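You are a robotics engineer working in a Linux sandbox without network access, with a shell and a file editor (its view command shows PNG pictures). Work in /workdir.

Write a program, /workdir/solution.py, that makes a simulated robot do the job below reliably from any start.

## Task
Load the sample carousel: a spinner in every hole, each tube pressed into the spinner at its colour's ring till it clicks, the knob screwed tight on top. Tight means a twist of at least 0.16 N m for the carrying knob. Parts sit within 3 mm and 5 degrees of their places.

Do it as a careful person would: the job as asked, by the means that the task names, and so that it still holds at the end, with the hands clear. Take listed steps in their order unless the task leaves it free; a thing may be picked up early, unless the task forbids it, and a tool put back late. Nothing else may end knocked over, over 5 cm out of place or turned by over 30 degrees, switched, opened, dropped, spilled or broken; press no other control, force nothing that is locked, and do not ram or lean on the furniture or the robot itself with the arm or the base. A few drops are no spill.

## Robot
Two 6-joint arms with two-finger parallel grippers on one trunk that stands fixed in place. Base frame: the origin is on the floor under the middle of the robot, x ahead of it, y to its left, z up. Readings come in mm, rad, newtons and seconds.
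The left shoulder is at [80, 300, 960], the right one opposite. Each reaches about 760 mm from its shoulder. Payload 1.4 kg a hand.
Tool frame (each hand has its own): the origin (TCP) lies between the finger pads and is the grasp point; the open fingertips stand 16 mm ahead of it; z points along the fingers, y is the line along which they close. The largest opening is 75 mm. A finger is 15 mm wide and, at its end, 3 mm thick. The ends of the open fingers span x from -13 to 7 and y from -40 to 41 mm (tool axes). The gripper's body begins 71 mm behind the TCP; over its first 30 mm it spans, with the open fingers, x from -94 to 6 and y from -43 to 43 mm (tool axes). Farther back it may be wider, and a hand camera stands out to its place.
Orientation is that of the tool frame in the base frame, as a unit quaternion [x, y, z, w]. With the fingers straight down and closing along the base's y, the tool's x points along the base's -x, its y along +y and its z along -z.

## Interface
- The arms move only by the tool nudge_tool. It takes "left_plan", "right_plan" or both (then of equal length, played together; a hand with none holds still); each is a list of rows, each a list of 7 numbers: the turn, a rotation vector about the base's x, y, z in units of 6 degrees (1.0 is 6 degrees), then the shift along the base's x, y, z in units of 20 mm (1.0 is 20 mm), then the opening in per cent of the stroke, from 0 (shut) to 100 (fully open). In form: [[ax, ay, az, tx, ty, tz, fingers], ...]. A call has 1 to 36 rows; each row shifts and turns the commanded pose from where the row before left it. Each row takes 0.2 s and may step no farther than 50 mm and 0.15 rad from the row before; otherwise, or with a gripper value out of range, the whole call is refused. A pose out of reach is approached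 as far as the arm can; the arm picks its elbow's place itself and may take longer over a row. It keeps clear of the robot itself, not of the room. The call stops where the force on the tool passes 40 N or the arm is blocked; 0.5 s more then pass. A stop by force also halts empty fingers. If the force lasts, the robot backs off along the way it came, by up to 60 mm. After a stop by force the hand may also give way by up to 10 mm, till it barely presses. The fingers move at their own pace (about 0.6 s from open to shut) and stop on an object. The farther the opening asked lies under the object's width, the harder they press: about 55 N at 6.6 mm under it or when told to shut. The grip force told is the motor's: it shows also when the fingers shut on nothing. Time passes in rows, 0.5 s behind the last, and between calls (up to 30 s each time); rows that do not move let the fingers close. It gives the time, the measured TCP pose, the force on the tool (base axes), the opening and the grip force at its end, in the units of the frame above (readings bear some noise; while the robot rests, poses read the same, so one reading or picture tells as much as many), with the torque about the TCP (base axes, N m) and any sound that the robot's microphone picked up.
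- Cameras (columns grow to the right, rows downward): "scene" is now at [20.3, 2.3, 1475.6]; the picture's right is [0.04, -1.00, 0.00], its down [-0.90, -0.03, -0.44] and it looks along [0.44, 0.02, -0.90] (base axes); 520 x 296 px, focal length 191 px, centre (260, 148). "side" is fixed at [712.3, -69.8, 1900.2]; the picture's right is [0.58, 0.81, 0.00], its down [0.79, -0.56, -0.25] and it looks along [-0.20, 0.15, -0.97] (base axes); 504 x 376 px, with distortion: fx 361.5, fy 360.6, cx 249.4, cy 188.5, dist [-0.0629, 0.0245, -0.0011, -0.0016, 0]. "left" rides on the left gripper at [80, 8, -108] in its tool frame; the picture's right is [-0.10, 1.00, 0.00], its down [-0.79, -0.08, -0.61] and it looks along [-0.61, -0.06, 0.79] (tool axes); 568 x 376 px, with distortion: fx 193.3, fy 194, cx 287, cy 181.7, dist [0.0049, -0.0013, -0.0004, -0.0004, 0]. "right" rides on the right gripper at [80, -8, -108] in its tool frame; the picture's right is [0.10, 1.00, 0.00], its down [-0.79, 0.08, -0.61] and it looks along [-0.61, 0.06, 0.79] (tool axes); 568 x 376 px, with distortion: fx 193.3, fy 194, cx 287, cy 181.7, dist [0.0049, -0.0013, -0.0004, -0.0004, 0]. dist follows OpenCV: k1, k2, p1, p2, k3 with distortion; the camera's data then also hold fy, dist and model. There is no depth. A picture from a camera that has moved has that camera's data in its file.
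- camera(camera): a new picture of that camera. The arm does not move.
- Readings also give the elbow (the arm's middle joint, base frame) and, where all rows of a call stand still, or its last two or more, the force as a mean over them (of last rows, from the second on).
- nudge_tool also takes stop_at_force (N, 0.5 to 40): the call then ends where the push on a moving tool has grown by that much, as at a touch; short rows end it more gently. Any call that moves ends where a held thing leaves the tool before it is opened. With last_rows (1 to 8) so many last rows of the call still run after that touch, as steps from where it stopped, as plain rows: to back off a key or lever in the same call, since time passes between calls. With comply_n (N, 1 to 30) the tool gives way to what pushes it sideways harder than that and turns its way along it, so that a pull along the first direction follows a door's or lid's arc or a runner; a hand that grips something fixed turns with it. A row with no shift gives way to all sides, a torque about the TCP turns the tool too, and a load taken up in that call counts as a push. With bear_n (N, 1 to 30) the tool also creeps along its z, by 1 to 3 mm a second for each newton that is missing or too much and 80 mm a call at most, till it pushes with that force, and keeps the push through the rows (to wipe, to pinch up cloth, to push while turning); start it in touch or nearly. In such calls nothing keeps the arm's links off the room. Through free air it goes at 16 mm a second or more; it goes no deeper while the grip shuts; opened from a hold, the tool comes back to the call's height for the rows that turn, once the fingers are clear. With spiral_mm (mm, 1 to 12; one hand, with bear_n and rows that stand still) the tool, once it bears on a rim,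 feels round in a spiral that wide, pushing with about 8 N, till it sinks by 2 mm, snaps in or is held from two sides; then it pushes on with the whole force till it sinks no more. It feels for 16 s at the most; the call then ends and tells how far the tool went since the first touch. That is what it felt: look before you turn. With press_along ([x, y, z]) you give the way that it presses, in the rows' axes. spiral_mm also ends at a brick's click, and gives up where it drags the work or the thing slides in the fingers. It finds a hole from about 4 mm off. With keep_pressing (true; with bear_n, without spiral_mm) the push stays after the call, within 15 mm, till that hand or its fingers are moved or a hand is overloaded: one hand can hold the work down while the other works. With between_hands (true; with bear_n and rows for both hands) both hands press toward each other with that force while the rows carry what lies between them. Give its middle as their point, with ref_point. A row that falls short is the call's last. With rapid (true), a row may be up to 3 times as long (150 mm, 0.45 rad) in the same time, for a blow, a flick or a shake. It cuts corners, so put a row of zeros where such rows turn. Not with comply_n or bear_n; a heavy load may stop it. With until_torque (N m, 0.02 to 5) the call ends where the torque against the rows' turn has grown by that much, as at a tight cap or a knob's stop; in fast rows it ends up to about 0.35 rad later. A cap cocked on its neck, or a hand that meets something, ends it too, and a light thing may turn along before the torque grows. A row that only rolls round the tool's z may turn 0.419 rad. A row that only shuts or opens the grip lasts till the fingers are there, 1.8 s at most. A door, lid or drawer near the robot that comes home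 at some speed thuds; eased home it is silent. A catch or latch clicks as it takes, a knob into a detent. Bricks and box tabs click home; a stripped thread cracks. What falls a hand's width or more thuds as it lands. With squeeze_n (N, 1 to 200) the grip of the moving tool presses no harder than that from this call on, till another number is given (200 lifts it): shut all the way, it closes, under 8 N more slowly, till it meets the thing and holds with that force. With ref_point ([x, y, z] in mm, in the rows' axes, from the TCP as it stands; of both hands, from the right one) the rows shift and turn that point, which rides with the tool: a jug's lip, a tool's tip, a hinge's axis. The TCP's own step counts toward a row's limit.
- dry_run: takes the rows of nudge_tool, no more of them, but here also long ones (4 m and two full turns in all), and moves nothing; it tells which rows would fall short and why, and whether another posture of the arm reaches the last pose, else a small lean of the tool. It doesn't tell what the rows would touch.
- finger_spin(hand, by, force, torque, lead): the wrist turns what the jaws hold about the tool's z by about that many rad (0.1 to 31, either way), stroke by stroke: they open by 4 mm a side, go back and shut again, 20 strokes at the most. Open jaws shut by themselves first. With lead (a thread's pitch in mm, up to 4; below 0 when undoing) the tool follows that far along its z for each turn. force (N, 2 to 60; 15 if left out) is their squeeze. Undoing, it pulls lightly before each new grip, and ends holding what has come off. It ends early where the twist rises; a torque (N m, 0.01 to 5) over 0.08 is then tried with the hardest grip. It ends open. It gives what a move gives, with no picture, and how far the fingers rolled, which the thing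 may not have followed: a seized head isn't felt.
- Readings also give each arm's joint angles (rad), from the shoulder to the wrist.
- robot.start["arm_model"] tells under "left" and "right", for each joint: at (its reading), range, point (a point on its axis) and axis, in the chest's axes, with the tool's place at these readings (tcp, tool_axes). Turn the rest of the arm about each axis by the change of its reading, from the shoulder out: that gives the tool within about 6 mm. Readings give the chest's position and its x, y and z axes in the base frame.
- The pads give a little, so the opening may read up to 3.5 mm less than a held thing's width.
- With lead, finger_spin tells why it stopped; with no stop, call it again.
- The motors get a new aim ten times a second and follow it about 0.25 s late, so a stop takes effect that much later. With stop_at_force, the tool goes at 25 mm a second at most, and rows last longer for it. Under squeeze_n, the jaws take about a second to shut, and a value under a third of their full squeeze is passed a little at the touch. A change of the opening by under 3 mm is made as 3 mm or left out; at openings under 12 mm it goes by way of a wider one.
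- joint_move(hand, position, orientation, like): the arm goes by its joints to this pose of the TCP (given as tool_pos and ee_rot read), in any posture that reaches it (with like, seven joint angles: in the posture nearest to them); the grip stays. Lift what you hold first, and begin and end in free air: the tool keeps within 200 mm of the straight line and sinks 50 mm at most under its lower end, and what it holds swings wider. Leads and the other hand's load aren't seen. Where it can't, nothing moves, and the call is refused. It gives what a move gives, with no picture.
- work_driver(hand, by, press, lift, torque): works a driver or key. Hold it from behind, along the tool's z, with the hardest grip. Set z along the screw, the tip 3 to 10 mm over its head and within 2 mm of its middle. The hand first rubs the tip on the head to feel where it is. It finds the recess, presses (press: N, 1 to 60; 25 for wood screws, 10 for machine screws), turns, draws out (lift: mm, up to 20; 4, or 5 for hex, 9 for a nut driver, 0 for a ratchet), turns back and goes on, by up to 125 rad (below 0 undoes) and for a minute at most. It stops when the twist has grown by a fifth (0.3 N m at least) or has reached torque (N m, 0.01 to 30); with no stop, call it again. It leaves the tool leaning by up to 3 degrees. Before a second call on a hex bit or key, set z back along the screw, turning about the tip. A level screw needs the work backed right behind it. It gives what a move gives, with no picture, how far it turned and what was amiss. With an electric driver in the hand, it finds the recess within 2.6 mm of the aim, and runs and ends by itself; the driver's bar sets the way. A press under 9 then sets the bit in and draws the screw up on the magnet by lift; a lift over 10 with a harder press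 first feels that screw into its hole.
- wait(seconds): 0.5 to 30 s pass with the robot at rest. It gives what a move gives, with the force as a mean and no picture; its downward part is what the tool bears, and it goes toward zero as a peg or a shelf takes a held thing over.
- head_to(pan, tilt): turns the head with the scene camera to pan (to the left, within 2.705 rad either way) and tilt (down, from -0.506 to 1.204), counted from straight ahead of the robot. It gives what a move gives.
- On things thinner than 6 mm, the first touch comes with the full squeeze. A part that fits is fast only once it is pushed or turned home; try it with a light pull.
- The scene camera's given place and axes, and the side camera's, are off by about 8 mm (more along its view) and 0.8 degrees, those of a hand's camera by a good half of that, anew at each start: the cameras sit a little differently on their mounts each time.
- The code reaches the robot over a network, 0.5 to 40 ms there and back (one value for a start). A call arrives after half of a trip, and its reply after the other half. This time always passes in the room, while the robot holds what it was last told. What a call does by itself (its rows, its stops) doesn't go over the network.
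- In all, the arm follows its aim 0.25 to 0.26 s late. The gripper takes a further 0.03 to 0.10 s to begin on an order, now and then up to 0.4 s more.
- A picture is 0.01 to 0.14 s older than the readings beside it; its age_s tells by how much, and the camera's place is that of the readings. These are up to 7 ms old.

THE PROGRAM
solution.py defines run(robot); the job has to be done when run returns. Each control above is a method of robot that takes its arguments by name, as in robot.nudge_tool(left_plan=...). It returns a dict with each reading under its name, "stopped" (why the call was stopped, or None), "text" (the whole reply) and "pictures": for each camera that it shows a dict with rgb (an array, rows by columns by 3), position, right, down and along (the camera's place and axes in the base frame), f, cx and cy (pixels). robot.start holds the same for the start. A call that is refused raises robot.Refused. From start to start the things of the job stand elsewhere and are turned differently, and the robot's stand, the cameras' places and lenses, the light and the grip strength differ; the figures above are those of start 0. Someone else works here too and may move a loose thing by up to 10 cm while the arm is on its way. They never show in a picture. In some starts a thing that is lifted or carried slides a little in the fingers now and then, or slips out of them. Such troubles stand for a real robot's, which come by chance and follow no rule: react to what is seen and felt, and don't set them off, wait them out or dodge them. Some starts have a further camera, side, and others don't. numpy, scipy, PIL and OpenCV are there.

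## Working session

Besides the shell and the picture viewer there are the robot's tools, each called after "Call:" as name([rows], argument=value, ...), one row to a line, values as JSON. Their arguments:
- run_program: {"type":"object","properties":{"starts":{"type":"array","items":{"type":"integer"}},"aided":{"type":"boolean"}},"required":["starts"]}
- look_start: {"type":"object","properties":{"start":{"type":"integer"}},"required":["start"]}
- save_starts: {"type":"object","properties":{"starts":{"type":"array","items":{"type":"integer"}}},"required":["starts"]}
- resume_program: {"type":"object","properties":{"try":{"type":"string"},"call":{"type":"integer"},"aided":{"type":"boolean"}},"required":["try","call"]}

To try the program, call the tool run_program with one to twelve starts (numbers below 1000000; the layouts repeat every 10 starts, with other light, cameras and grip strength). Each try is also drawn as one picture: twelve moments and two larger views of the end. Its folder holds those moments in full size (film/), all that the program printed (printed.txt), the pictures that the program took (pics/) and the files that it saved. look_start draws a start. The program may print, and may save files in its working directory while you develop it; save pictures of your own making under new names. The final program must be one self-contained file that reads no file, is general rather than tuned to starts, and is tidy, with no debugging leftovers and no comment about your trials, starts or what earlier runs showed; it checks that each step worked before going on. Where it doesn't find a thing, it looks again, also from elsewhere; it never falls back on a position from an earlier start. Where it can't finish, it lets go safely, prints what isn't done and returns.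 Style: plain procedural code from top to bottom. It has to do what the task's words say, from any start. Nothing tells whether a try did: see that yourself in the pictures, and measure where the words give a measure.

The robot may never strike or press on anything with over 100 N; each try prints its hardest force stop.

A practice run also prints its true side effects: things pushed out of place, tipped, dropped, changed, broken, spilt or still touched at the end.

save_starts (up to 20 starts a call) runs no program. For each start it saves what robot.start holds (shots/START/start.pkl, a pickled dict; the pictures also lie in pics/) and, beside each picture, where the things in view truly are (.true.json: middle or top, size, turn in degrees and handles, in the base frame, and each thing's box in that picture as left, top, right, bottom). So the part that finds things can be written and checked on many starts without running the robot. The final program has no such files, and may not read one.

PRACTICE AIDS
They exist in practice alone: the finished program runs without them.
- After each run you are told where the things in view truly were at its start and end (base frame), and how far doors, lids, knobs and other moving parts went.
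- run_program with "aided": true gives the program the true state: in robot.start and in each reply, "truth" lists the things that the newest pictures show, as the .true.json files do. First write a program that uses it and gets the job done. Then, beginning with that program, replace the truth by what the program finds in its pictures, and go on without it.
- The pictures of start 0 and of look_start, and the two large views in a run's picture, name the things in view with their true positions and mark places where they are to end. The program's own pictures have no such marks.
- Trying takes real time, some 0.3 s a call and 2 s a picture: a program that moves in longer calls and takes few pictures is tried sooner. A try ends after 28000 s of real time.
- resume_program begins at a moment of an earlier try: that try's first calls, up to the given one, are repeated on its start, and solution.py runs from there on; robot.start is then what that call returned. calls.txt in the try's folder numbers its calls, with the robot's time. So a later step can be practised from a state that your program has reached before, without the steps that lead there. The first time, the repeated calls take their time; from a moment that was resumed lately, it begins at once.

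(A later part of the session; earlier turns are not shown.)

```bash
cd /workdir && cat src/p5_search.py src/p6_look.py
```

```text
# ---------------------------------------------------------------- searching a picture

CELL = 4.0
# The height of the plane in which a body is sought, its radius, and the turns that are tried.
SOUGHT = {"carousel": (PLATE_Z, 104, np.arange(0, 360, 9) * DEG),
          "spinner rack": (55, 112, np.arange(0, 180, 9) * DEG),
          "tube rack": (60, 106, np.arange(0, 180, 9) * DEG),
          "knob": (22, 24, [0.0])}


def put(s, name, xy, yaw, spread=(12, 12, 0.1)):
    """Say that a stand, or a part, stands on the bench."""
    if name in STANDS:
        reset(s, name, [*xy, yaw], spread)
        s.found.add(name)
    else:
        seat_part(s, name, "bench", [*xy, 0], [*spread[:2], 0.2, 0.004, 0.004])


def plane_grid(centre, half):
    steps = np.arange(-int(half / CELL), int(half / CELL) + 1) * CELL
    return centre + np.stack([*np.meshgrid(steps, steps), np.zeros((len(steps),) * 2)], -1)


def likeness(s, lens, image, name, centre, reach, yaws):
    """The places within reach of a centre that look most like a body: score, x, y and turn."""
    height, radius, _ = SOUGHT[kind_of(name)]
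    trial = copy_of(s)
    centre = np.array([*centre[:2], pose(s, "bench")[0][2] + height])
    patch, area = plane_grid(centre, radius + 24), plane_grid(centre, radius + 24 + reach)
    pixels = project(lens, area)
    blur = max(0.6 * length_of(centre - lens.at) / lens.focal[0] / CELL, 0.7)
    view = sample(image, pixels)
    view = cv2.GaussianBlur(cv2.medianBlur(view, 5) if name == "tube rack" else view, (0, 0), 0.7)
    margin = len(patch) // 2
    inside = in_picture(lens, pixels)[margin:-margin, margin:-margin]
    scores = []
    for yaw in yaws:
        put(trial, name, centre[:2], yaw)
        names = [name] if name == "tube rack" else carried_by(trial, name)
        depth, colour = cast(draw_scene(trial, {}, names, ()), lens.at, patch.reshape(-1, 3))
        drawn = cv2.GaussianBlur(colour.reshape(patch.shape).astype(np.float32), (0, 0), blur)
        mask = cv2.dilate(np.isfinite(depth).reshape(patch.shape[:2]).astype(np.float32),
                          cv2.getStructuringElement(cv2.MORPH_ELLIPSE, (9, 9)))
        scores.append(correlation(view, drawn, mask, 0.2 if name == "tube rack" else 2) * inside)
    best, which = np.max(scores, 0), np.argmax(scores, 0)
    peaks = np.argwhere((best == cv2.dilate(best, np.ones((11, 11)))) & (best > 0))
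    return sorted(((best[i, j], *area[i + margin, j + margin, :2], yaws[which[i, j]]) for i, j in peaks),
                  reverse=True)


def features(rgb, strongest=2):
    """Colours as brightness and hue, with a limit to the hue's strength."""
    grey = rgb.mean(-1, keepdims=True)
    hue = 1.2 * (rgb - grey) / (grey + 40)
    hue /= np.maximum(length_of(hue) / strongest, 1)[..., None]
    return np.concatenate([np.sqrt(grey / 255), hue], -1).astype(np.float32)


def correlation(view, drawn, mask, strongest):
    """How well a masked drawing agrees with each place in a view, in brightness and in hue."""
    def summed(values, weights):
        return cv2.matchTemplate(values, weights, cv2.TM_CCORR)

    view, drawn, mask = features(view, strongest), features(drawn, strongest), mask / mask.sum()
    mean = (drawn * mask[..., None]).sum((0, 1))
    means = np.stack([summed(view[..., c], mask) for c in range(4)], -1)
    spread = summed((view ** 2).sum(2), mask) - (means ** 2).sum(2)
    own = (mask[..., None] * (drawn - mean) ** 2).sum()
    agreed = summed(view, mask[..., None] * (drawn - mean)) / np.sqrt((np.maximum(spread, 0) + 0.05 * own) * own)
    return agreed - length_of(means[..., 1:] - mean[1:])


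def search(s, lens, picture, name, centre, reach):
    """The likeliest places of a body in a picture, best first: score, x, y and turn."""
    image, yaws = picture["rgb"].astype(np.float32), SOUGHT[kind_of(name)][2]
    places = []
    for _, x, y, yaw in likeness(s, lens, image, name, centre, reach, yaws)[:4]:
        finer = yaw + np.arange(-3, 4) * 3 * DEG if len(yaws) > 1 else yaws
        places += likeness(s, lens, image, name, [x, y], 20, finer)[:1]
    return sorted(places, reverse=True)


# ---------------------------------------------------------------- looking

def photograph(s, camera):
    picture = s.robot.camera(camera=camera)["pictures"][camera]
    snapshot(s, camera)  #DEV
    return picture


def shown(result, names):
    """The share of the bodies' expected edges that a fit found, and how many it expected."""
    shares, counts = np.array([result.get(name, (0, 0)) for name in names], float).T
    return shares @ counts / max(counts.sum(), 1), counts.sum()


def absent(s, result, root):
    share, count = shown(result, carried_by(s, root))
    return share < 0.25 and count > 45


def look(s, hand, names=None):
    """Refine the estimate by a hand's picture; tells for each body how much of it was seen.

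    A stand, or a part on the bench, that fails to show where it should is doubted and left out.
    """
    picture, names = photograph(s, hand), sorted(bodies(s)) if names is None else names
    before = s.x.copy(), s.cov.copy()
    result = fit_picture(s, hand, picture, names)
    roots = {root: shown(result, carried_by(s, root)) for root in {root_of(s, n) for n in names} - set(HANDS)}
    missing = {root for root in roots if absent(s, result, root)}
    s.doubted = (s.doubted | missing) - {root for root, (share, count) in roots.items() if share > 0.5 and count > 45}
    if missing:
        s.x, s.cov = before
        result.update(fit_picture(s, hand, picture, [name for name in names if root_of(s, name) not in missing]))
    for name in TUBES:
        if name in s.parts and s.parts[name].on in HANDS:
            result["glass"] = 1.0, fit_glass(s, hand, picture, name)
    note("look", hand, brief(result), "ROOTS", brief(roots), "MISSING %s" % missing if missing else "")  #DEV
    return result


def expect(s, hand, name):
    """Look, and make sure that a body, or the stand that carries it, has not been moved."""
    result = look(s, hand)
    if absent(s, result, root_of(s, name)):
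        raise Setback(f"the {root_of(s, name)} is not where it was")
    return result


def viewpoint(s, hand, target, sights, distances, dips, earlier=(), busy=None, ignore=()):
    """A free posture from which a hand's camera sees the sights round a target, from another side than earlier.

    busy lists postures of the other arm that have to stay free as well.
    """
    arm = s.arms[hand]
    azimuth, distance, dip, aside, lower = combinations(
        np.arange(-180, 180, 10) * DEG, distances, dips, [-0.55, -0.3, 0, 0.3, 0.55], [-0.15, 0, 0.2])
    eyes = target - distance[:, None] * (np.cos(dip)[:, None] * level(azimuth) - np.outer(np.sin(dip), UP))
    rot = tool_axes(azimuth + aside, 70 * DEG - dip + lower)
    q = inverse(arm, eyes - rot @ arm.eye, rot)
    room = room_of(arm, q)
    cost = (3 * np.log(distance) + effort(arm.q, q) / 1500 + 0.7 * np.abs(aside) + np.abs(lower)
            + 2 * np.abs(dip - dips[0]) + 3 * np.maximum(0.4 - room, 0)
            + 4 * (np.cos(np.subtract.outer(azimuth, earlier)) ** 2).max(1, initial=0))
    order = np.argsort(cost)
    order = order[room[order] > 0.12][:6000]
    balls, things = hand_balls(s, hand, OPEN, True), obstacles(s, hand, postures=busy)
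    scene, own = draw_scene(s, {}, sorted(bodies(s) - set(ignore)), [other(hand)]), draw_scene(s, {}, [], [hand])
    tcp, axes = true_tool(s, hand)[:2]
    eye, best = tcp + axes @ arm.eye, (np.inf, None)
    for batch in np.array_split(order, len(order) // 80 + 1):
        if not len(batch) or cost[batch[0]] > best[0]:
            break
        for k in batch[clearance(s, hand, q[batch], balls, things) > 25]:
            rays = sights - eyes[k]
            depth = np.minimum(cast(scene, eyes[k], sights)[0], cast(own, eye, eye + rays @ rot[k] @ axes.T)[0])
            seen = rays @ rot[k] @ arm.eye_axes
            beyond = (np.abs(seen[:, :2]) > 0.85 * arm.half_view * seen[:, 2:]).any(1)
            best = min(best, (cost[k] + 10 * np.mean(beyond | (depth < length_of(rays) - 6)), k))
    if best[1] is None:
        raise Setback(f"no place for the {hand} camera")
    k = best[1]
    note("view", hand, "az", azimuth[k] / DEG, "dist", distance[k], "dip", dip[k] / DEG, "aside", aside[k], "hidden", (best[0] - cost[k]) / 10)  #DEV
    return joints_for(s, hand, eyes[k] - rot[k] @ arm.eye, rot[k]), azimuth[k]


def adopt(s, hand, picture, name, place):
    """Move the estimate so that a body lies where a search of a hand's picture found it."""
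    height, radius, yaws = SOUGHT[kind_of(name)]
    origin, rot, _ = pose(s, name)
    period = len(yaws) * 9 * DEG
    yaw = bearing(rot[:, 0]) + (place[3] - bearing(rot[:, 0]) + period / 2) % period - period / 2
    marks = np.repeat(level(np.arange(4) * np.pi / 2) * radius * (len(yaws) > 1) + height * UP, 2, 0)
    seen = project(hand_lens(s, hand, picture), [*place[1:3], origin[2]] + marks @ turn(yaw * UP).T)
    mean, firmness = s.x.copy(), np.linalg.inv(s.cov)
    for _ in range(3):
        known = {}
        lens = hand_lens(s, hand, picture, known)
        origin, rot, _ = pose(s, name, known)
        edges = SimpleNamespace(points=origin + marks @ rot.T, across=np.tile(lens.axes.T[:2], (4, 1)),
                                tangents=np.tile(lens.axes.T[1::-1], (4, 1)),
                                owners=np.array([name] * 8), guess=np.zeros(8))
        linearise(lens, edges)
        offsets = ((seen - edges.pixels) * edges.normals).sum(1)
        information, _ = solve_edges(s, mean, firmness, body_maps(s, hand, lens, [name], known), edges,
                                     offsets, np.full(8, 0.1), [1e4])
    s.cov = np.linalg.inv(information)


def recognise(s, hand, picture, name, reach):
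    """Search a hand's picture for a body near its estimate, and keep the find if its edges fit."""
    for place in search(s, hand_lens(s, hand, picture), picture, name, point_on(s, name), reach)[:3]:
        trial = copy_of(s)
        adopt(trial, hand, picture, name, place)
        share, count = shown(fit_picture(trial, hand, picture, carried_by(s, name)), carried_by(s, name))
        note("recognise", hand, name, np.array(place), "share %.2f of %d" % (share, count))  #DEV
        if place[0] > 0.3 and share > 0.5 and count > 20:
            s.x, s.cov = trial.x, trial.cov
            return True
    return False


def top_points(s, name):
    height, radius, _ = SOUGHT[kind_of(name)]
    origin, rot, _ = pose(s, name)
    points = level(np.arange(8) * np.pi / 4) * radius * [1, 1 if name == "carousel" else 0.5, 0] + (height + 8) * UP
    if name == "tube rack":
        points = np.vstack([points, 0.7 * points * [1, 1, 0] + (RACK_FLOOR + COLLAR_TOP) * UP])
    return origin + points @ rot.T


def inspect(s, hand, name, earlier, reach):
    """Look at a body from above, from a side not among the earlier ones; gives the picture if it is there."""
    sights = top_points(s, name)
    set_fingers(s, hand, OPEN)
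    goal, azimuth = viewpoint(s, hand, sights.mean(0), sights, [270, 320, 380, 450, 550],
                              np.array([48, 38, 28, 18]) * DEG, earlier, ignore=carried_by(s, name))
    earlier.append(azimuth)
    travel(s, hand, goal)
    picture = photograph(s, hand)
    return picture if recognise(s, hand, picture, name, reach) else None


def nearer_hand(s, point):
    return min(HANDS, key=lambda hand: length_of(point - s.arms[hand].points[1]))


def fold(s, hand, swing=0.0):
    """Draw an arm in beside the trunk, turned outward by swing."""
    travel(s, hand, np.array([-swing, -0.7, 2.15, 1.05, np.pi / 2, 0]))


def turn_head(s, point):
    off = point - s.head
    tilt = min(np.arctan2(-off[2], length_of(off[:2])), 1.2)
    take_readings(s, s.robot.head_to(pan=float(bearing(off)), tilt=float(tilt)))


# ---------------------------------------------------------------- the survey

FAIR_SCORE = {"carousel": 0.55, "spinner rack": 0.6, "tube rack": 0.52, "knob": 0.7}


def overview(s, names):
    """Places where the head camera sees each of these bodies, with the arms folded out of its way."""
    places = {name: [] for name in names}
    middle = s.middle
    for swing in (0.0, 0.9, 1.7, -0.7):
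        for hand in HANDS:
            fold(s, hand, swing)
        turn_head(s, middle)
        picture = photograph(s, "scene")
        for name in names:
            places[name] += search(s, lens_of(picture), picture, name, middle, 500)
            places[name].sort(reverse=True)
            note("overview", name, np.array(places[name][:2]).ravel())  #DEV
        if all(found and found[0][0] > FAIR_SCORE[kind_of(name)] for name, found in places.items()):
            break
    return places


def confirm(s, name, places):
    """Check the places of a body with a hand's camera till it is found; gives two views of it."""
    for _, x, y, yaw in places[:3]:
        put(s, name, [x, y], yaw)
        hand, earlier, views = nearer_hand(s, point_on(s, name)), [], []
        for _ in range(3):
            picture = inspect(s, hand, name, earlier, 90)
            if picture:
                views.append((copy_of(s), hand, picture))
            if len(views) == 2:
                return views
    raise Setback(f"the {name} was not found")


def collar_misfit(s, hand, picture, name, doubt):
    """How unlike each colour a tube's collar looks, within doubt of its estimate, and how much of it shows."""
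    lens, centre = hand_lens(s, hand, picture), point_on(s, name, COLLAR_FOOT + 8)
    points = centre + np.column_stack(combinations(*[np.linspace(-doubt, doubt, 5)] * 2, [-2, 2]))
    pixels, depth = project(lens, points), cast(draw_scene(s, {}), lens.at, points)[0]
    clear = in_picture(lens, pixels) & (depth > length_of(points - lens.at) - 20)
    shades = features(np.multiply.outer([0.5, 0.62, 0.78, 1.0], np.array(list(COLOURS.values()), float)))
    seen = features(sample(picture["rgb"].astype(np.float32), pixels[None])[0])
    return np.percentile(length_of(seen[:, None, None] - shades).min(1), 15, axis=0), clear.mean()


def rack_tube(s, name, slot):
    seat_part(s, name, "tube rack", [*SLOTS[slot], RACK_FLOOR + 30], [0.4, 0.4, 0.1, 0.016, 0.016], pivot=30, slot=slot)


def sort_tubes(s, views):
    """Tell by their collars' colours which tube stands in which slot of the rack."""
    misfit = np.zeros((8, 8))
    for view, hand, picture in views:
        for slot, name in enumerate(TUBES):
            rack_tube(view, name, slot)
        for slot, name in enumerate(TUBES):
            unlike, clear = collar_misfit(view, hand, picture, name, 6)
            misfit[slot] += clear ** 3 * unlike
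    for slot, colour in zip(*linear_sum_assignment(misfit)):
        rack_tube(s, TUBES[colour], slot)
        note("slot", slot, TUBES[colour], misfit[slot, colour], np.sort(misfit[slot])[:3])  #DEV


def survey(s):
    """Find the carousel, the racks with their parts, and the knob."""
    for hand, arm in s.arms.items():
        follow(s, hand, between(arm.q, arm.q - [0, 0.4, 0, 0, 0, 0], 25))
        look(s, hand, [hand])
    for name, slot in zip(SPINNERS, SLOTS):
        seat_part(s, name, "spinner rack", [*slot, RACK_FLOOR + 20], [0.4, 0.4, 0.1, 0.01, 0.01], pivot=20)
    s.middle = 540 * level(np.array(s.now["head pan, tilt"][0])) + BENCH_Z * UP
    places = overview(s, STANDS + ("knob",))
    for name, found in places.items():
        if not found:
            raise Setback(f"the {name} was not found")
        put(s, name, found[0][1:3], found[0][3])
    s.middle = point_on(s, "carousel")
    back = unit(np.cross(point_on(s, "spinner rack") - point_on(s, "tube rack"), UP))
    back *= np.sign(back @ s.middle)
    s.walls.append([*-back, back @ s.middle + 150])
    for hand in HANDS:
        look(s, hand, [hand])
    sort_tubes(s, confirm(s, "tube rack", places["tube rack"]))
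    look(s, nearer_hand(s, point_on(s, "tube rack")))
    fold(s, nearer_hand(s, point_on(s, "tube rack")))
    for name in ("spinner rack", "knob", "carousel"):
        confirm(s, name, places[name])
    hand = other(nearer_hand(s, s.middle))
    fold(s, other(hand))
    inspect(s, hand, "carousel", [], 90)
    fold(s, hand)
```

```bash
cd /workdir && cat src/p7_handle.py
```

```text
# ---------------------------------------------------------------- planning a transfer

TILTS = np.r_[12:33:7, 33:91:3] * DEG
ASIDES = np.arange(-70, 71, 7) * DEG
APPROACH, HOVER, GAP = 45.0, 30.0, 14.0
# How far a part may have slid and turned in the fingers during a long move.
SLIDE = np.array([1.5, 0.1, 1.5, 0.003, 0.04])
# For each sort of part: the height on it at which it is gripped, its width there, the opening
# round it, the squeeze, and how far it is lifted to come clear of its rack.
GRIPS = {"spinner": SimpleNamespace(height=66.0, width=25.0, opening=42.0, squeeze=25, lift=62.0, tolerance=0.8, entry=6),
         "tube": SimpleNamespace(height=151.0, width=12.0, opening=32.0, squeeze=25, lift=78.0, tolerance=0.45, entry=6),
         "knob": SimpleNamespace(height=24.0, width=35.0, opening=54.0, squeeze=25, lift=50.0, tolerance=0.6, entry=1)}


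def grip_of(name):
    return GRIPS["tube" if name in TUBES else kind_of(name)]


def place_for(s, name, hole):
    """Where a part goes: the body that takes it, the height of the mouth there, and how deep it sinks."""
    if name in SPINNERS:
        return SimpleNamespace(on="carousel", at=HOLES[hole], mouth=PLATE_Z, depth=STEM_LEN, hole=hole)
    if name in TUBES:
        return SimpleNamespace(on=spinner_at(s, hole), at=(0, 0), mouth=SPINNER_LEN, depth=COLLAR_FOOT, hole=hole)
    return SimpleNamespace(on="carousel", at=(0, 0), mouth=STUD_Z, depth=STUD_Z - POST_Z, hole=None)


def spinner_at(s, hole):
    for name in SPINNERS:
        if name in s.parts and s.parts[name].on == "carousel" and s.parts[name].slot == hole:
            return name
    return None


def mouth_of(s, place):
    return point_on(s, place.on, place.mouth, place.at)


def stances(s, hand, point):
    """The tool's axes for each tilt and each direction from which a hand may come at a point."""
    tilt, aside = combinations(TILTS, ASIDES)
    return tool_axes(bearing(point - s.arms[hand].points[0]) + aside, tilt)


def strain(s, hand, tcp, rot, balls, things, wanted=None):
    """A cost for each pose that grows near the joints' limits and near obstacles."""
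    q = joints_for(s, hand, np.broadcast_to(tcp, (len(rot), 3)), rot)
    room, cost = room_of(s.arms[hand], q), np.full(len(rot), np.inf)
    ok = (room > 0.02) & (True if wanted is None else wanted)
    if ok.any():
        gap = clearance(s, hand, q[ok], balls, things)
        cost[ok] = (np.maximum(1 - room[ok] / 0.35, 0) ** 2 + 4 * np.maximum(1 - gap / 12, 0) ** 2
                    + np.where(gap < 2, np.inf, 0) + 0.25 * (q[ok, 4] - np.pi / 2) ** 2)
    return cost


def plan_transfer(s, hand, name, place):
    """The best way for a hand to take an upright part to its place, tilted alike at both ends.

    A nearly straight elbow at the mouth is shunned, as it makes the arm's small moves erratic.
    """
    grip = grip_of(name)
    things = obstacles(s, hand, [name], postures=[])
    balls = hand_balls(s, hand, grip.opening, False)
    source, mouth = point_on(s, name, grip.height), mouth_of(s, place)
    takes, puts = stances(s, hand, source), stances(s, hand, mouth)
    take = strain(s, hand, source, takes, balls, things)
    for tcp in (source - APPROACH * takes[:, :, 2], source + grip.lift * UP):
        take += 0.5 * strain(s, hand, tcp, takes, balls, things, np.isfinite(take))
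    hover = strain(s, hand, mouth + (grip.height + HOVER) * UP, puts, balls, things)
    elbow = joints_for(s, hand, np.tile(mouth + (grip.height + 5) * UP, (len(puts), 1)), puts)[:, 2]
    hover += np.maximum((52 * DEG - elbow) / (10 * DEG), 0) ** 2
    balls = hand_balls(s, hand, grip.width + 14, False)
    depths = np.linspace(min(place.depth - 2, 0.14 * place.depth + 5), place.depth - 2, 8)
    lowered = [hover]
    for depth in depths:
        lowered.append(strain(s, hand, mouth + (grip.height - depth) * UP, puts, balls, things,
                              np.isfinite(lowered[-1])))
    lowered = hover + np.array(lowered[1:]) + 0.025 * (place.depth - depths)[:, None]
    take, put_cost = (c.reshape(len(TILTS), -1) for c in (take, lowered.min(0)))
    total = take.min(1) + put_cost.min(1) + 0.5 * (TILTS - 50 * DEG) ** 2
    t = np.argmin(total)
    a, b = t * len(ASIDES) + take[t].argmin(), t * len(ASIDES) + put_cost[t].argmin()
    return SimpleNamespace(hand=hand, name=name, place=place, cost=total[t], take=takes[a], put=puts[b],
                           tilt=TILTS[t], depth=depths[lowered[:, b].argmin()])


def best_transfer(s, names, hole):
    """The part among these, and the plan, for the easiest transfer; near parts and hands come first."""
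    choices = sorted(((name, hand) for name in names for hand in HANDS),
                     key=lambda c: length_of(point_on(s, c[0]) - s.arms[c[1]].points[1]))
    plans = []
    for name, hand in choices:
        plans.append(plan_transfer(s, hand, name, place_for(s, name, hole)))
        if plans[-1].cost < 1.2:
            break
    plan = min(plans, key=lambda plan: plan.cost)
    note("PLAN", plan.name, "to", hole, plan.hand, "cost", plan.cost, "tilt", plan.tilt / DEG, "depth", plan.depth)  #DEV
    if not np.isfinite(plan.cost):
        raise Setback(f"no hand can bring the {kind_of(plan.name)} to its place")
    return plan


# ---------------------------------------------------------------- taking a part

def go_first(s, hand, goal):
    """Travel to a posture; the other arm is folded if it stands near the way."""
    way = np.linspace(s.arms[hand].q, goal, 5)[1:]
    things = obstacles(s, other(hand), bodies(s), way)
    things.boxes, things.walls = [], things.walls[:1]
    if clearance(s, other(hand), s.arms[other(hand)].q, hand_balls(s, other(hand), OPEN, True), things)[0] < 20:
        fold(s, other(hand))
    try:
        route(s, hand, goal)
    except Setback:
        fold(s, other(hand))
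    travel(s, hand, goal)


def hold(s, hand, name, height):
    """Say that a part, where it is now, lies between a hand's pads."""
    tcp, rot = true_tool(s, hand)[:2]
    origin, axes, _ = pose(s, name)
    axis = unit(axes[:, 2] @ rot * [1, 0, 1])
    seat_part(s, name, hand, (origin + height * axes[:, 2] - tcp) @ rot * [1, 0, 1], [0.8, 0.3, 0.6, 0.01, 0.015],
              pivot=height, axes=np.column_stack([np.cross([0, 1, 0], axis), [0, 1, 0], axis]))


def holds(s, hand, name):
    return -5 < s.arms[hand].opening - grip_of(name).width < 3


def check_grip(s, hand, name):
    if not holds(s, hand, name):
        raise Setback(f"the {name} is not between the fingers")


def reach_round(s, hand, name, height, rot, tolerance):
    """Bring the open fingers, from close by, round a part at a height on it."""
    for _ in range(4):
        glide(s, hand, point_on(s, name, height), rot, step=9)
        expect(s, hand, name)
        miss = point_on(s, name, height) - true_tool(s, hand)[0]
        note("reach miss", miss @ rot)  #DEV
        if length_of(miss) < tolerance:
            return
        tolerance += 0.7
    raise Setback(f"the fingers did not get round the {name}")


def come_near(s, hand, name, tcp, rot, opening):
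    """Bring a hand to a pose near a part and make sure that the part is there."""
    set_fingers(s, hand, opening)
    go_first(s, hand, joints_for(s, hand, tcp, rot))
    expect(s, hand, name)


def take(s, plan):
    hand, name, grip, rot = plan.hand, plan.name, grip_of(plan.name), plan.take
    before = lambda: point_on(s, name, grip.height) - APPROACH * rot[:, 2]
    come_near(s, hand, name, before(), rot, grip.opening)
    if length_of(np.cross(before() - true_tool(s, hand)[0], rot[:, 2])) > 4:
        glide(s, hand, before(), rot)
    reach_round(s, hand, name, grip.height, rot, 2.5)
    set_fingers(s, hand, 0, grip.squeeze)
    note("gripped", s.arms[hand].opening, s.now[hand + "_grip_force"])  #DEV
    check_grip(s, hand, name)
    hold(s, hand, name, grip.height)
    rise(s, hand, grip.lift)
    check_grip(s, hand, name)
    loosen(s, name, SLIDE)
    look(s, hand)
    note("in hand", s.x[s.index[name]] / [1, 1, 1, DEG, DEG])  #DEV


# ---------------------------------------------------------------- setting a part in

def upright_at(s, hand, name, foot, rot):
    """The tool's pose, near the axes rot, that stands the part it holds upright on a point."""
    tcp, axes = true_tool(s, hand)[:2]
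    origin, part_axes, _ = pose(s, name)
    rot = turn(np.cross(rot @ (part_axes[:, 2] @ axes), UP)) @ rot
    return foot + rot @ ((tcp - origin) @ axes), rot


def entry_miss(s, hand, name, mouth):
    """By how much a held part's foot would miss a mouth if the shoulder alone lowered it.

    Also gives how each joint moves that landing point, and the shoulder's turn per mm down.
    """
    axes, points = true_tool(s, hand)[2:4]
    foot = point_on(s, name)
    moves = np.cross(axes, foot - points)
    slide, per_mm = moves[1] / moves[1, 2], -1 / moves[1, 2]
    miss = points[1] + turn(axes[1] * per_mm * (foot - mouth)[2]) @ (foot - points[1]) - mouth
    return (miss - slide * miss[2])[:2], (moves - np.outer(moves[:, 2], slide))[:, :2], per_mm


def steer(s, hand, name, place, tolerance):
    """Bring a held part's foot over its mouth by the wrist, in fading swings that beat its friction."""
    arm, wrist = s.arms[hand], np.array([0, 0, 0, 1, 1, 0])
    swings = np.array([2.2, -2.1, 2, -1.9, 1.8, -1.7, 1.6, -1.5, 1.4, -1.3, 1.2, -1.1, 1, 0, 0])
    aim = np.where(wrist, arm.q + arm.lag.mean(0), arm.aim)
    for _ in range(4):
        miss, moves, _ = entry_miss(s, hand, name, mouth_of(s, place))
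        note("steer miss", miss, "gap", (point_on(s, name) - mouth_of(s, place))[2])  #DEV
        if length_of(miss) < tolerance or (point_on(s, name) - mouth_of(s, place))[2] < GAP - 7:
            break
        aim[3:5] += np.linalg.solve(moves[3:5].T, -miss)
        way = arm.way
        send(s, hand, aim + np.outer(swings, wrist * np.diff(LAG, axis=0)[0] / 2))
        arm.way = np.where(wrist, way, arm.way)


def lower_by_shoulder(s, hand, name, mouth, depth):
    per_mm = entry_miss(s, hand, name, mouth)[2]
    q, drop = s.arms[hand].q, (point_on(s, name) - mouth)[2] + depth
    follow(s, hand, between(q, q + [0, per_mm * drop, 0, 0, 0, 0], 3), free=False)


def pose_over(s, plan, height):
    """The tool's pose that holds a plan's part upright at a height over its mouth."""
    return upright_at(s, plan.hand, plan.name, mouth_of(s, plan.place) + height * UP, plan.put)


def watch(s, plan, side):
    """Set the other hand's camera where it sees the mouth and the part, across a bearing; gives its own."""
    name, watcher, mouth = plan.name, other(plan.hand), mouth_of(s, plan.place)
    busy = [joints_for(s, plan.hand, *pose_over(s, plan, height))
            for height in (HOVER + 10, -plan.depth / 2, -plan.depth - 45)]
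    rim = level(np.arange(6) * np.pi / 3) * 14 - (8 if name in TUBES else 0) * UP
    sights = mouth + np.vstack([rim, np.outer(np.linspace(0.1, 0.85, 5) * grip_of(name).height, UP)])
    busy.append(s.arms[plan.hand].q)
    set_fingers(s, watcher, OPEN)
    goal, azimuth = viewpoint(s, watcher, mouth + 15 * UP, sights, [160, 190, 225, 270, 320, 390, 470],
                              np.array([22, 14, 30, 38, 46]) * DEG, [side], busy,
                              [name, plan.place.on] if name in TUBES else [name])
    travel(s, watcher, goal)
    return azimuth


def line_up(s, plan):
    """Watch a held part and move it till it stands upright just over its mouth."""
    hand, name, tolerance = plan.hand, plan.name, grip_of(plan.name).tolerance
    for attempt in range(14):
        check_grip(s, hand, name)
        loosen(s, name, [0.2, 0.05, 0.2, 0.002, 0.003])
        look(s, hand)
        expect(s, other(hand), "carousel")
        mouth = mouth_of(s, plan.place)
        miss, gap = length_of(entry_miss(s, hand, name, mouth)[0]), (point_on(s, name) - mouth)[2]
        lean = length_of(pose(s, name)[1][:2, 2])
        note("line up: miss", entry_miss(s, hand, name, mouth)[0], "gap", gap, "lean", lean / DEG, "in hand", s.x[s.index[name]] / [1, 1, 1, DEG, DEG])  #DEV
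        if miss < (1.4 + 0.07 * attempt) * tolerance and 2 < gap < GAP + 9 and lean < 2 * DEG:
            return
        if miss > 5 or not GAP - 5 < gap < GAP + 8 or lean > 1.5 * DEG:
            glide(s, hand, *pose_over(s, plan, GAP))
        steer(s, hand, name, plan.place, tolerance)
    raise Setback(f"the {name} could not be lined up")


def enter(s, plan):
    """Lower a lined-up part a little way into its mouth; tells whether it went in."""
    hand, name, mouth = plan.hand, plan.name, mouth_of(s, plan.place)
    for _ in range(3):
        lower_by_shoulder(s, hand, name, mouth, 5)
        note("lowered to", point_on(s, name) - mouth, entry_miss(s, hand, name, mouth)[0], s.arms[hand].q[2] / DEG)  #DEV
        if (point_on(s, name) - mouth)[2] < -1:
            break
        if length_of(entry_miss(s, hand, name, mouth)[0]) > 3 * grip_of(name).tolerance:
            return False
    glide(s, hand, *pose_over(s, plan, -min(2 * grip_of(name).entry + 2, plan.depth)), step=4, free=False)
    loosen(s, name, SLIDE / 2)
    look(s, hand)
    look(s, other(hand))
    foot, axes, _ = pose(s, name)
    along = (foot - mouth_of(s, plan.place)) @ axes
    note("ENTER", along, "F", s.now[hand + "_ft_force"], "in hand", s.x[s.index[name]] / [1, 1, 1, DEG, DEG])  #DEV
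    return along[2] < -grip_of(name).entry and length_of(along[:2]) < 2.5


def set_in(s, plan):
    """Carry a held part to its place and lower it in as far as the hand can go."""
    hand, name = plan.hand, plan.name
    expect(s, other(hand), "carousel")
    go_first(s, hand, joints_for(s, hand, *pose_over(s, plan, HOVER)))
    side = watch(s, plan, bearing(plan.put[:, 2]))
    for attempt in range(8):
        loosen(s, name, SLIDE)
        line_up(s, plan)
        if attempt % 2 != (name in TUBES):
            side = watch(s, plan, side)
            line_up(s, plan)
        if enter(s, plan):
            return
        rise(s, hand, max(GAP - (point_on(s, name) - mouth_of(s, plan.place))[2], 8))
    raise Setback(f"the {name} did not go in")


def check_seat(s, hand, name):
    """Make sure with both hands' cameras that a part which a hand has let go sits in its place."""
    seen = [shown(look(s, camera), [name]) for camera in (other(hand), hand)]
    note("SEATED", name, np.array(seen).ravel(), s.x[s.index[name]] / [1, 1, 1, DEG, DEG])  #DEV
    if max(share * count for share, count in seen) < 8:
        note("SEAT DOUBT", name)  #DEV


def let_sink(s, plan):
    """Lower a part that has entered, let go of it, and see that it is seated."""
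    hand, name, place = plan.hand, plan.name, plan.place
    if (point_on(s, name) - mouth_of(s, place))[2] > 4 - plan.depth:
        glide(s, hand, *pose_over(s, plan, -plan.depth), step=5, free=False)
    note("LOWERED", point_on(s, name) - mouth_of(s, place), "of", plan.depth, s.now[hand + "_ft_force"])  #DEV
    set_fingers(s, hand, grip_of(name).width + 14)
    seat_part(s, name, place.on, [*place.at, place.mouth], [0.3, 0.3, 2, 0.012, 0.012], pivot=place.depth,
              slot=place.hole)
    rise(s, hand, 28)
    check_seat(s, hand, name)


# ---------------------------------------------------------------- pressing a tube home

STIFFNESS = np.array([80.0, 80.0, 80.0, 10.0, 10.0, 10.0])
# Where a tube that stands in its spinner can be gripped: the height, the width there, and a cost.
PRESS_GRIPS = ((152.0, 12.0, 0.0), (177.0, 8.0, 0.7))


def plan_press(s, name):
    """The best hand, grip and stance for pushing a tube down."""
    plans = []
    for hand in HANDS:
        things, balls = obstacles(s, hand, [name], postures=[]), hand_balls(s, hand, 26, False)
        above = point_on(s, name, TUBE_LEN + 30)
        rot = stances(s, hand, above)
        over = strain(s, hand, above, rot, balls, things)
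        for height, width, cost in PRESS_GRIPS:
            total = cost + 0.5 * over + strain(s, hand, point_on(s, name, height - 3), rot, balls, things, np.isfinite(over))
            total += 0.5 * (np.arccos(-rot[:, 2, 2]) - 40 * DEG) ** 2
            plans.append(SimpleNamespace(hand=hand, cost=total.min(), rot=rot[total.argmin()], height=height, width=width))
    return min(plans, key=lambda plan: plan.cost)


def push_aim(s, hand, q, force):
    """The joint command that makes the soft arm, held at the posture q, push straight down."""
    arm = s.arms[hand]
    tcp, _, axes, points = forward(arm, q)
    torque = np.cross(axes, points - tcp)[:, 2] / 1000
    friction = np.clip(torque / 0.05, -1, 1) * np.diff(lag_at(arm, q), axis=0)[0] / 2
    return q + lag_at(arm, q).mean(0) + friction * min(force / 3, 1) + force * torque / STIFFNESS


def press(s, name):
    """Push a tube that stands in its spinner down, harder each time, till it clicks."""
    plan = plan_press(s, name)
    hand, arm = plan.hand, s.arms[plan.hand]
    note("PRESS", name, hand, plan.cost, plan.height, np.arccos(-plan.rot[2, 2]) / DEG)  #DEV
    if not np.isfinite(plan.cost):
        raise Setback(f"no hand can press the {name}")
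    come_near(s, hand, name, point_on(s, name, TUBE_LEN + 30), plan.rot, 26)
    if length_of((point_on(s, name, TUBE_LEN) - true_tool(s, hand)[0])[:2]) > 4:
        glide(s, hand, point_on(s, name, TUBE_LEN + 30), plan.rot)
    reach_round(s, hand, name, plan.height, plan.rot, 2)
    set_fingers(s, hand, 0, 30)
    if not 3 < arm.opening < 15:
        raise Setback(f"the {name} is not between the fingers")
    q, start = arm.q, len(s.heard)
    clicked = lambda: "snap" in " ".join(s.heard[start:])
    for force in (11.5, 14, 17, 21):
        top = push_aim(s, hand, q, force)
        try:
            send(s, hand, [*np.linspace(arm.aim, top, 5)[1:], top, top, *np.linspace(top, push_aim(s, hand, q, 0), 5)])
        except Setback:
            break
        note("push", force, clicked(), (arm.q - q) / DEG, "opening", arm.opening, forward(arm, arm.q)[0] - forward(arm, q)[0])  #DEV
        if clicked():
            break
    set_fingers(s, hand, 26)
    rise(s, hand, TUBE_LEN + 25 - plan.height)
    if not clicked():
        raise Setback(f"the {name} did not click")
```

```bash
cd /workdir && cat src/p8_knob.py src/p9_run.py src/devhooks.py; cat build.py; cat mock.py
```

```text
# ---------------------------------------------------------------- screwing the knob on

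# The twist, in N m, that has to be read for the knob to count as tight; it allows for the joints' friction.
TIGHT_TWIST = 0.3


def widest_stroke(s, hand, tilts, heights):
    """The tilt, and the first and last bearing, of a hand's longest clockwise turn at heights over the post."""
    things = obstacles(s, hand, ["knob"], postures=[])
    balls = hand_balls(s, hand, GRIPS["knob"].opening, False)
    post = point_on(s, "carousel", POST_Z)
    bearings = bearing(post - s.arms[hand].points[0]) + np.arange(66, -67, -3) * DEG
    strokes = []
    for tilt in tilts:
        rot = tool_axes(bearings, np.full(len(bearings), tilt))
        free = sum(strain(s, hand, post + height * UP, rot, balls, things) for height in heights) < 1.3
        ends = np.diff(np.r_[0, free, 0]).nonzero()[0].reshape(-1, 2) - [0, 1]
        strokes += [SimpleNamespace(hand=hand, tilt=tilt, first=bearings[a], last=bearings[b],
                                    merit=bearings[a] - bearings[b] - 0.6 * tilt) for a, b in ends]
    return max(strokes, key=lambda stroke: stroke.merit, default=None)


def twist(s, hand, angle):
    """Turn the tool about the upright line through the stud; gives the twist that resists it at the end."""
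    tcp, rot = true_tool(s, hand)[:2]
    stud = point_on(s, "carousel", STUD_Z)
    shares = np.linspace(0, 1, int(abs(angle) / (7 * DEG)) + 2)[1:]
    turns = turn(np.outer(shares * angle, UP))
    path = joints_for(s, hand, stud + turns @ (tcp - stud) - np.outer(shares, UP), turns @ rot)
    follow(s, hand, path[:max(np.cumprod(room_of(s.arms[hand], path) > -0.05).sum(), 1)], free=False, ease=0)
    torque = -np.sign(angle) * s.now[hand + "_wrist_torque"][2]
    send(s, hand, [s.arms[hand].q + lag_at(s.arms[hand], s.arms[hand].q).mean(0)] * 2)
    return torque


def knob_height(s):
    return (point_on(s, "knob") - point_on(s, "carousel", POST_Z))[2]


def start_knob(s):
    """Set the knob on the stud and give it a first turn."""
    plan = best_transfer(s, ["knob"], None)
    stroke = widest_stroke(s, plan.hand, [plan.tilt], (25, 66))
    sweep = 0.75 * (stroke.first - stroke.last) if stroke else 0
    if sweep:
        plan.put = tool_axes(stroke.last + sweep, plan.tilt)
    take(s, plan)
    set_in(s, plan)
    twist(s, plan.hand, -max(sweep, 15 * DEG))
    set_fingers(s, plan.hand, GRIPS["knob"].opening)
    seat_part(s, "knob", "carousel", [0, 0, STUD_Z - 2.3], [0.3, 0.3, 1.5, 0.01, 0.01])
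    rise(s, plan.hand, 25)
    check_seat(s, plan.hand, "knob")
    note("KNOB ON", knob_height(s))  #DEV


def tighten_knob(s):
    """Screw the knob down stroke by stroke, with a grip that slips before the carousel would turn."""
    strokes = [widest_stroke(s, hand, TILTS[::2], (20, 50)) for hand in HANDS]
    if not any(strokes):
        raise Setback("no hand can turn the knob")
    stroke = max(filter(None, strokes), key=lambda stroke: stroke.merit)
    hand, grip, first = stroke.hand, GRIPS["knob"], tool_axes(stroke.first, stroke.tilt)
    centre = lambda: point_on(s, "carousel", POST_Z + knob_height(s) + grip.height)
    sweep, firm = stroke.first - stroke.last, False
    note("TIGHTEN", hand, stroke.tilt / DEG, sweep / DEG)  #DEV
    fold(s, other(hand))
    come_near(s, hand, "knob", point_on(s, "carousel", POST_Z + 58), first, grip.opening)
    for _ in range(int(12 * 2 * np.pi / sweep)):
        loosen(s, "knob", [0.05, 0.05, 0.5, 0.001, 0.001])
        loosen(s, "carousel", [0.2, 0.2, 0.003])
        expect(s, hand, "knob")
        for _ in range(3):
            if length_of(centre() - true_tool(s, hand)[0]) > 3.5:
                glide(s, hand, centre(), first, step=8)
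        set_fingers(s, hand, 0, 18 if firm else 12)
        check_grip(s, hand, "knob")
        torque = twist(s, hand, -min(sweep, 35 * DEG) if firm else -sweep)
        note("STROKE", "height", knob_height(s), "torque", torque, s.arms[hand].opening, s.now[hand + "_grip_force"])  #DEV
        set_fingers(s, hand, grip.opening)
        if firm and torque > TIGHT_TWIST and knob_height(s) < 2:
            rise(s, hand, 30)
            return
        firm = torque > 0.18
        if s.arms[hand].calls > 8:
            retake_command(s, hand)
        gone = wrap(stroke.first - bearing(true_tool(s, hand)[1][:, 2]))
        bearings = stroke.first - gone * np.linspace(1, 0, int(abs(gone) / (8 * DEG)) + 2)[1:]
        follow(s, hand, joints_for(s, hand, centre(), tool_axes(bearings, np.full(len(bearings), stroke.tilt))))
    raise Setback("the knob did not come tight")


# ---------------------------------------------------------------- the job

def find_again(s, name):
    """Look for a stand, or a part on the bench, that isn't where it was."""
    origin, rot, _ = pose(s, name)
    put(s, name, origin[:2], bearing(rot[:, 0]), (40, 40, 0.3))
    hands = sorted(HANDS, key=lambda hand: length_of(true_tool(s, hand)[0] - origin))
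    if not any(recognise(s, hand, photograph(s, hand), name, 140) for hand in hands):
        confirm(s, name, overview(s, [name])[name])
    s.doubted.discard(name)


def recover(s):
    for name in sorted(s.doubted):
        find_again(s, name)


def persist(s, step, *arguments):
    """Do a step, and after a setback take stock and try it again."""
    for _ in range(4):
        try:
            recover(s)
            return step(s, *arguments)
        except Setback as setback:
            note("SETBACK", step.__name__, arguments, setback, "\n" + _tb.format_exc())  #DEV
            snapshot(s, "setback")  #DEV
            if any(carried_by(s, hand) for hand in HANDS): raise  #DEV
            reason = setback
    raise reason


def far_first(s):
    middle = point_on(s, "carousel")
    return sorted(range(8), key=lambda hole: -point_on(s, "carousel", 0, HOLES[hole]) @ (middle * [1, 1, 0]))


def load_part(s, names, hole):
    plan = best_transfer(s, names, hole)
    take(s, plan)
    set_in(s, plan)
    let_sink(s, plan)


def load_spinner(s, hole):
    load_part(s, [name for name in SPINNERS if s.parts[name].on != "carousel"], hole)


def load_tube(s, hole):
    load_part(s, [TUBES[hole]], hole)


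def run(robot):
    robot = Logged(robot)  #DEV
    s = new_state(robot)
    try:
        survey(s)
        for hole in far_first(s):
            persist(s, load_spinner, hole)
            snapshot(s, "done")  #DEV
        for hole in far_first(s):
            persist(s, load_tube, hole)
            persist(s, press, TUBES[hole])
            snapshot(s, "done")  #DEV
        persist(s, start_knob)
        persist(s, tighten_knob)
        for hand in HANDS:
            fold(s, hand)
        print("done")
    except Setback as setback:
        note("FAILED", setback, _tb.format_exc())  #DEV
        print("Not done:", setback)


import pickle as _pickle, time as _time, os as _os, traceback as _tb
np.set_printoptions(precision=2, suppress=True, linewidth=250)
_T0 = _time.time()
_CALLS = [0]
_LOG = [None]
def note(*words):
    if _LOG[0] is not None:
        print("[%d %.0fs]" % (_CALLS[0], _time.time() - _T0), *[("%.2f" % w if isinstance(w, float) else w) for w in words], file=_LOG[0], flush=True)
    elif _os.environ.get("NOTE"):
        print(*[("%.2f" % w if isinstance(w, float) else w) for w in words])
def brief(result):
    return " ".join("%s:%.2f/%d" % (str(k).replace(" tube", "T").replace("spinner ", "S"), *v) for k, v in result.items() if v[1] >= 8)
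def snapshot(s, tag):
    if _LOG[0] is None:
        return
    d = {k: v for k, v in vars(s).items() if k not in ("robot", "shown")}
    d["now"] = {k: v for k, v in s.now.items() if k != "pictures"}
    _os.makedirs("snap", exist_ok=True)
    _pickle.dump(d, open("snap/%04d_%s.pkl" % (_CALLS[0], tag), "wb"))
class Logged:
    def __init__(self, robot):
        self.r = robot
        self.start, self.Refused = robot.start, robot.Refused
        _LOG[0] = open("log.txt", "w")
        self.f = open("calls.pkl", "wb")
    def __getattr__(self, name):
        def call(**kw):
            o = getattr(self.r, name)(**kw)
            _CALLS[0] += 1
            _pickle.dump((_CALLS[0], name, kw, {k: v for k, v in o.items() if k != "pictures"}), self.f); self.f.flush()
            known = ("clock", "left_", "right_", "left joints", "right joints", "chest", "head pan")
            extra = [l for l in o.get("text", "").split("\n") if l.strip() and not l.startswith(known)]
            if name != "camera" and (extra or o.get("stopped")):
                note("TEXT", name, o.get("stopped"), extra)
            return o
        return call
def resumed(robot, path):
    s = SimpleNamespace(**_pickle.load(open(path, "rb")))
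    s.robot = Logged(robot)
    _CALLS[0] = int(_os.path.basename(path)[:4])
    if "left_tool_pos" in robot.start:
        s.now = robot.start
    return s
def truth(s, cam, *names):
    o = s.robot.camera(camera=cam); snapshot(s, cam)
    for t in (o.get("truth") or []):
        if any(n in t["name"] for n in names):
            note("TRUE", {k: v for k, v in t.items() if k not in ("box", "size")})
    return o["pictures"][cam]
def friction_note(s, hand, start, path, aims, way):
    if _LOG[0] is not None:
        with open("friction.pkl", "ab") as f:
            _pickle.dump(dict(hand=hand, start=start, path=np.array(path), aim=aims[-1], way=way, q=s.arms[hand].q, lever=true_tool(s, hand)[4]), f)
"""build.py final | build.py <devscript.py>"""
import sys,glob
src=''.join(open(f).read() for f in sorted(glob.glob('/workdir/src/p*.py')))
if sys.argv[1]=='final':
    src=''.join(l for l in src.splitlines(True) if not l.rstrip().endswith('#DEV'))
else:
    src+=open('/workdir/src/devhooks.py').read()
    if sys.argv[1]!='dev': src+='\n\n'+open(sys.argv[1]).read()
src=src.replace('import cv2\n','import cv2\n',1)
compile(src,'solution.py','exec')
open('/workdir/solution.py','w').write(src);print(len(src.splitlines()),'lines')
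"offline logic test: ideal vision, backlash-type friction"
from t5 import *
import os
class Mock:
    class Refused(Exception): pass
    def __init__(m,s):
        m.s=s; m.start=s.now; m.q={h:s.arms[h].q.copy() for h in M.HANDS}; m.cmd={h:M.forward(s.arms[h],s.arms[h].q)[:2] for h in M.HANDS}
        m.open={h:75. for h in M.HANDS}; m.n=0; m.rows=0; m.turned=0; m.grip={h:None for h in M.HANDS}; m.mingap=99
    def reply(m,**k):
        m.n+=1;o=dict(text='',stopped=None,**k)
        for h in M.HANDS:
            o[h+'_joint angles']=np.insert(m.q[h],2,0); o[h+'_opening']=m.open[h]; o[h+'_grip_force']=0; o[h+'_ft_force']=[0,0,0]
            o[h+'_wrist_torque']=[0,0,0.4*(m.turned>5*6.28)]
        return o
    def joint_move(m,hand,position,like,orientation):
        m.cmd[hand]=M.forward(m.s.arms[hand],np.delete(like,2))[:2]; return m.reply()
    def nudge_tool(m,left_plan=None,right_plan=None,**k):
        h='left' if left_plan else 'right';s=m.s;arm=s.arms[h];rows=np.array(left_plan or right_plan);m.rows+=len(rows)
        assert len(rows)<=36 and M.length_of(rows[:,3:6]).max()<=2.5 and M.length_of(rows[:,:3]).max()*6*M.DEG<=.15
        tcp,rot=m.cmd[h];extra={}
        for r in rows:
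            tcp=tcp+20*r[3:6];rot=M.turn(r[:3]*6*M.DEG)@rot
            c=M.inverse(arm,tcp,rot)
            if M.length_of(M.forward(arm,c)[0]-tcp)>3: print('OUT OF REACH',h,tcp)
            m.cmd[h]=tcp,rot;lag=M.lag_at(types.SimpleNamespace(**{**vars(arm),'lag':M.LAG}),m.q[h])
            q=np.clip(m.q[h],c-lag[1],c-lag[0]);g=m.grip[h]
            if g and g in M.TUBES and s.parts[g].on in M.SPINNERS: extra['heard']='snap'
            elif g=='knob' and s.parts[g].on=='carousel':
                d=-M.wrap(M.bearing(M.forward(arm,q)[1][:,2])-M.bearing(M.forward(arm,m.q[h])[1][:,2]));m.turned+=d;m.q[h]=q
                s.x[s.index['knob'][2]]=max(-7.7,-m.turned/6.28*1.6)
            else: m.q[h]=q
            want=r[6]*.75
            if want<1 and m.grip[h]: pass
            elif want<1:
                p=M.true_tool(s,h,m.q[h])[0];near=[(99,None)]
                for n in s.parts:
                    o,ax,_=M.pose(s,n);z=(p-o)@ax[:,2]
                    if 0<z<(185 if n in M.TUBES else 78): near.append((M.length_of(p-o-z*ax[:,2]),n))
                d,n=min(near);m.grip[h]=n if d<8 else None;m.open[h]=M.grip_of(n).width if d<8 else 0
            else: m.open[h]=want;m.grip[h]=None
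        return m.reply(**extra)
    def head_to(m,**k): return m.reply()
M.photograph=lambda s,c:(setattr(s.robot,'n',s.robot.n+1),None)[1]
M.fit_picture=lambda s,h,p,names:{n:(.8,60) for n in names}
M.fit_glass=lambda *a:100
def scene(k,dx=0,dy=0):
    s=mk(k);s.robot=Mock(s);s.x[s.index['carousel'][:2]]+=[dx,dy]
    c=M.point_on(s,'carousel');s.middle=c
    back=M.unit(np.cross(M.point_on(s,'spinner rack')-M.point_on(s,'tube rack'),M.UP));back*=np.sign(back@c)
    s.walls.append([*-back,back@c+150])
    M.put(s,'knob',(c-190*back)[:2],0)
    for h,arm in s.arms.items(): M.follow(s,h,M.between(arm.q,arm.q-[0,.4,0,0,0,0],25)); M.fold(s,h)
    return s
if __name__=='__main__':
    M.Logged=lambda r:r; M.survey=lambda s:None
    for a in sys.argv[1:]:
        t=time.time();s=scene(*map(int,a.split(',')));M.new_state=(lambda f:lambda r:s if r is s.robot else f(r))(M.new_state)
        M.run(s.robot);print(a,'calls',s.robot.n,'rows',s.robot.rows,'%.0fs'%(time.time()-t),flush=True)
```

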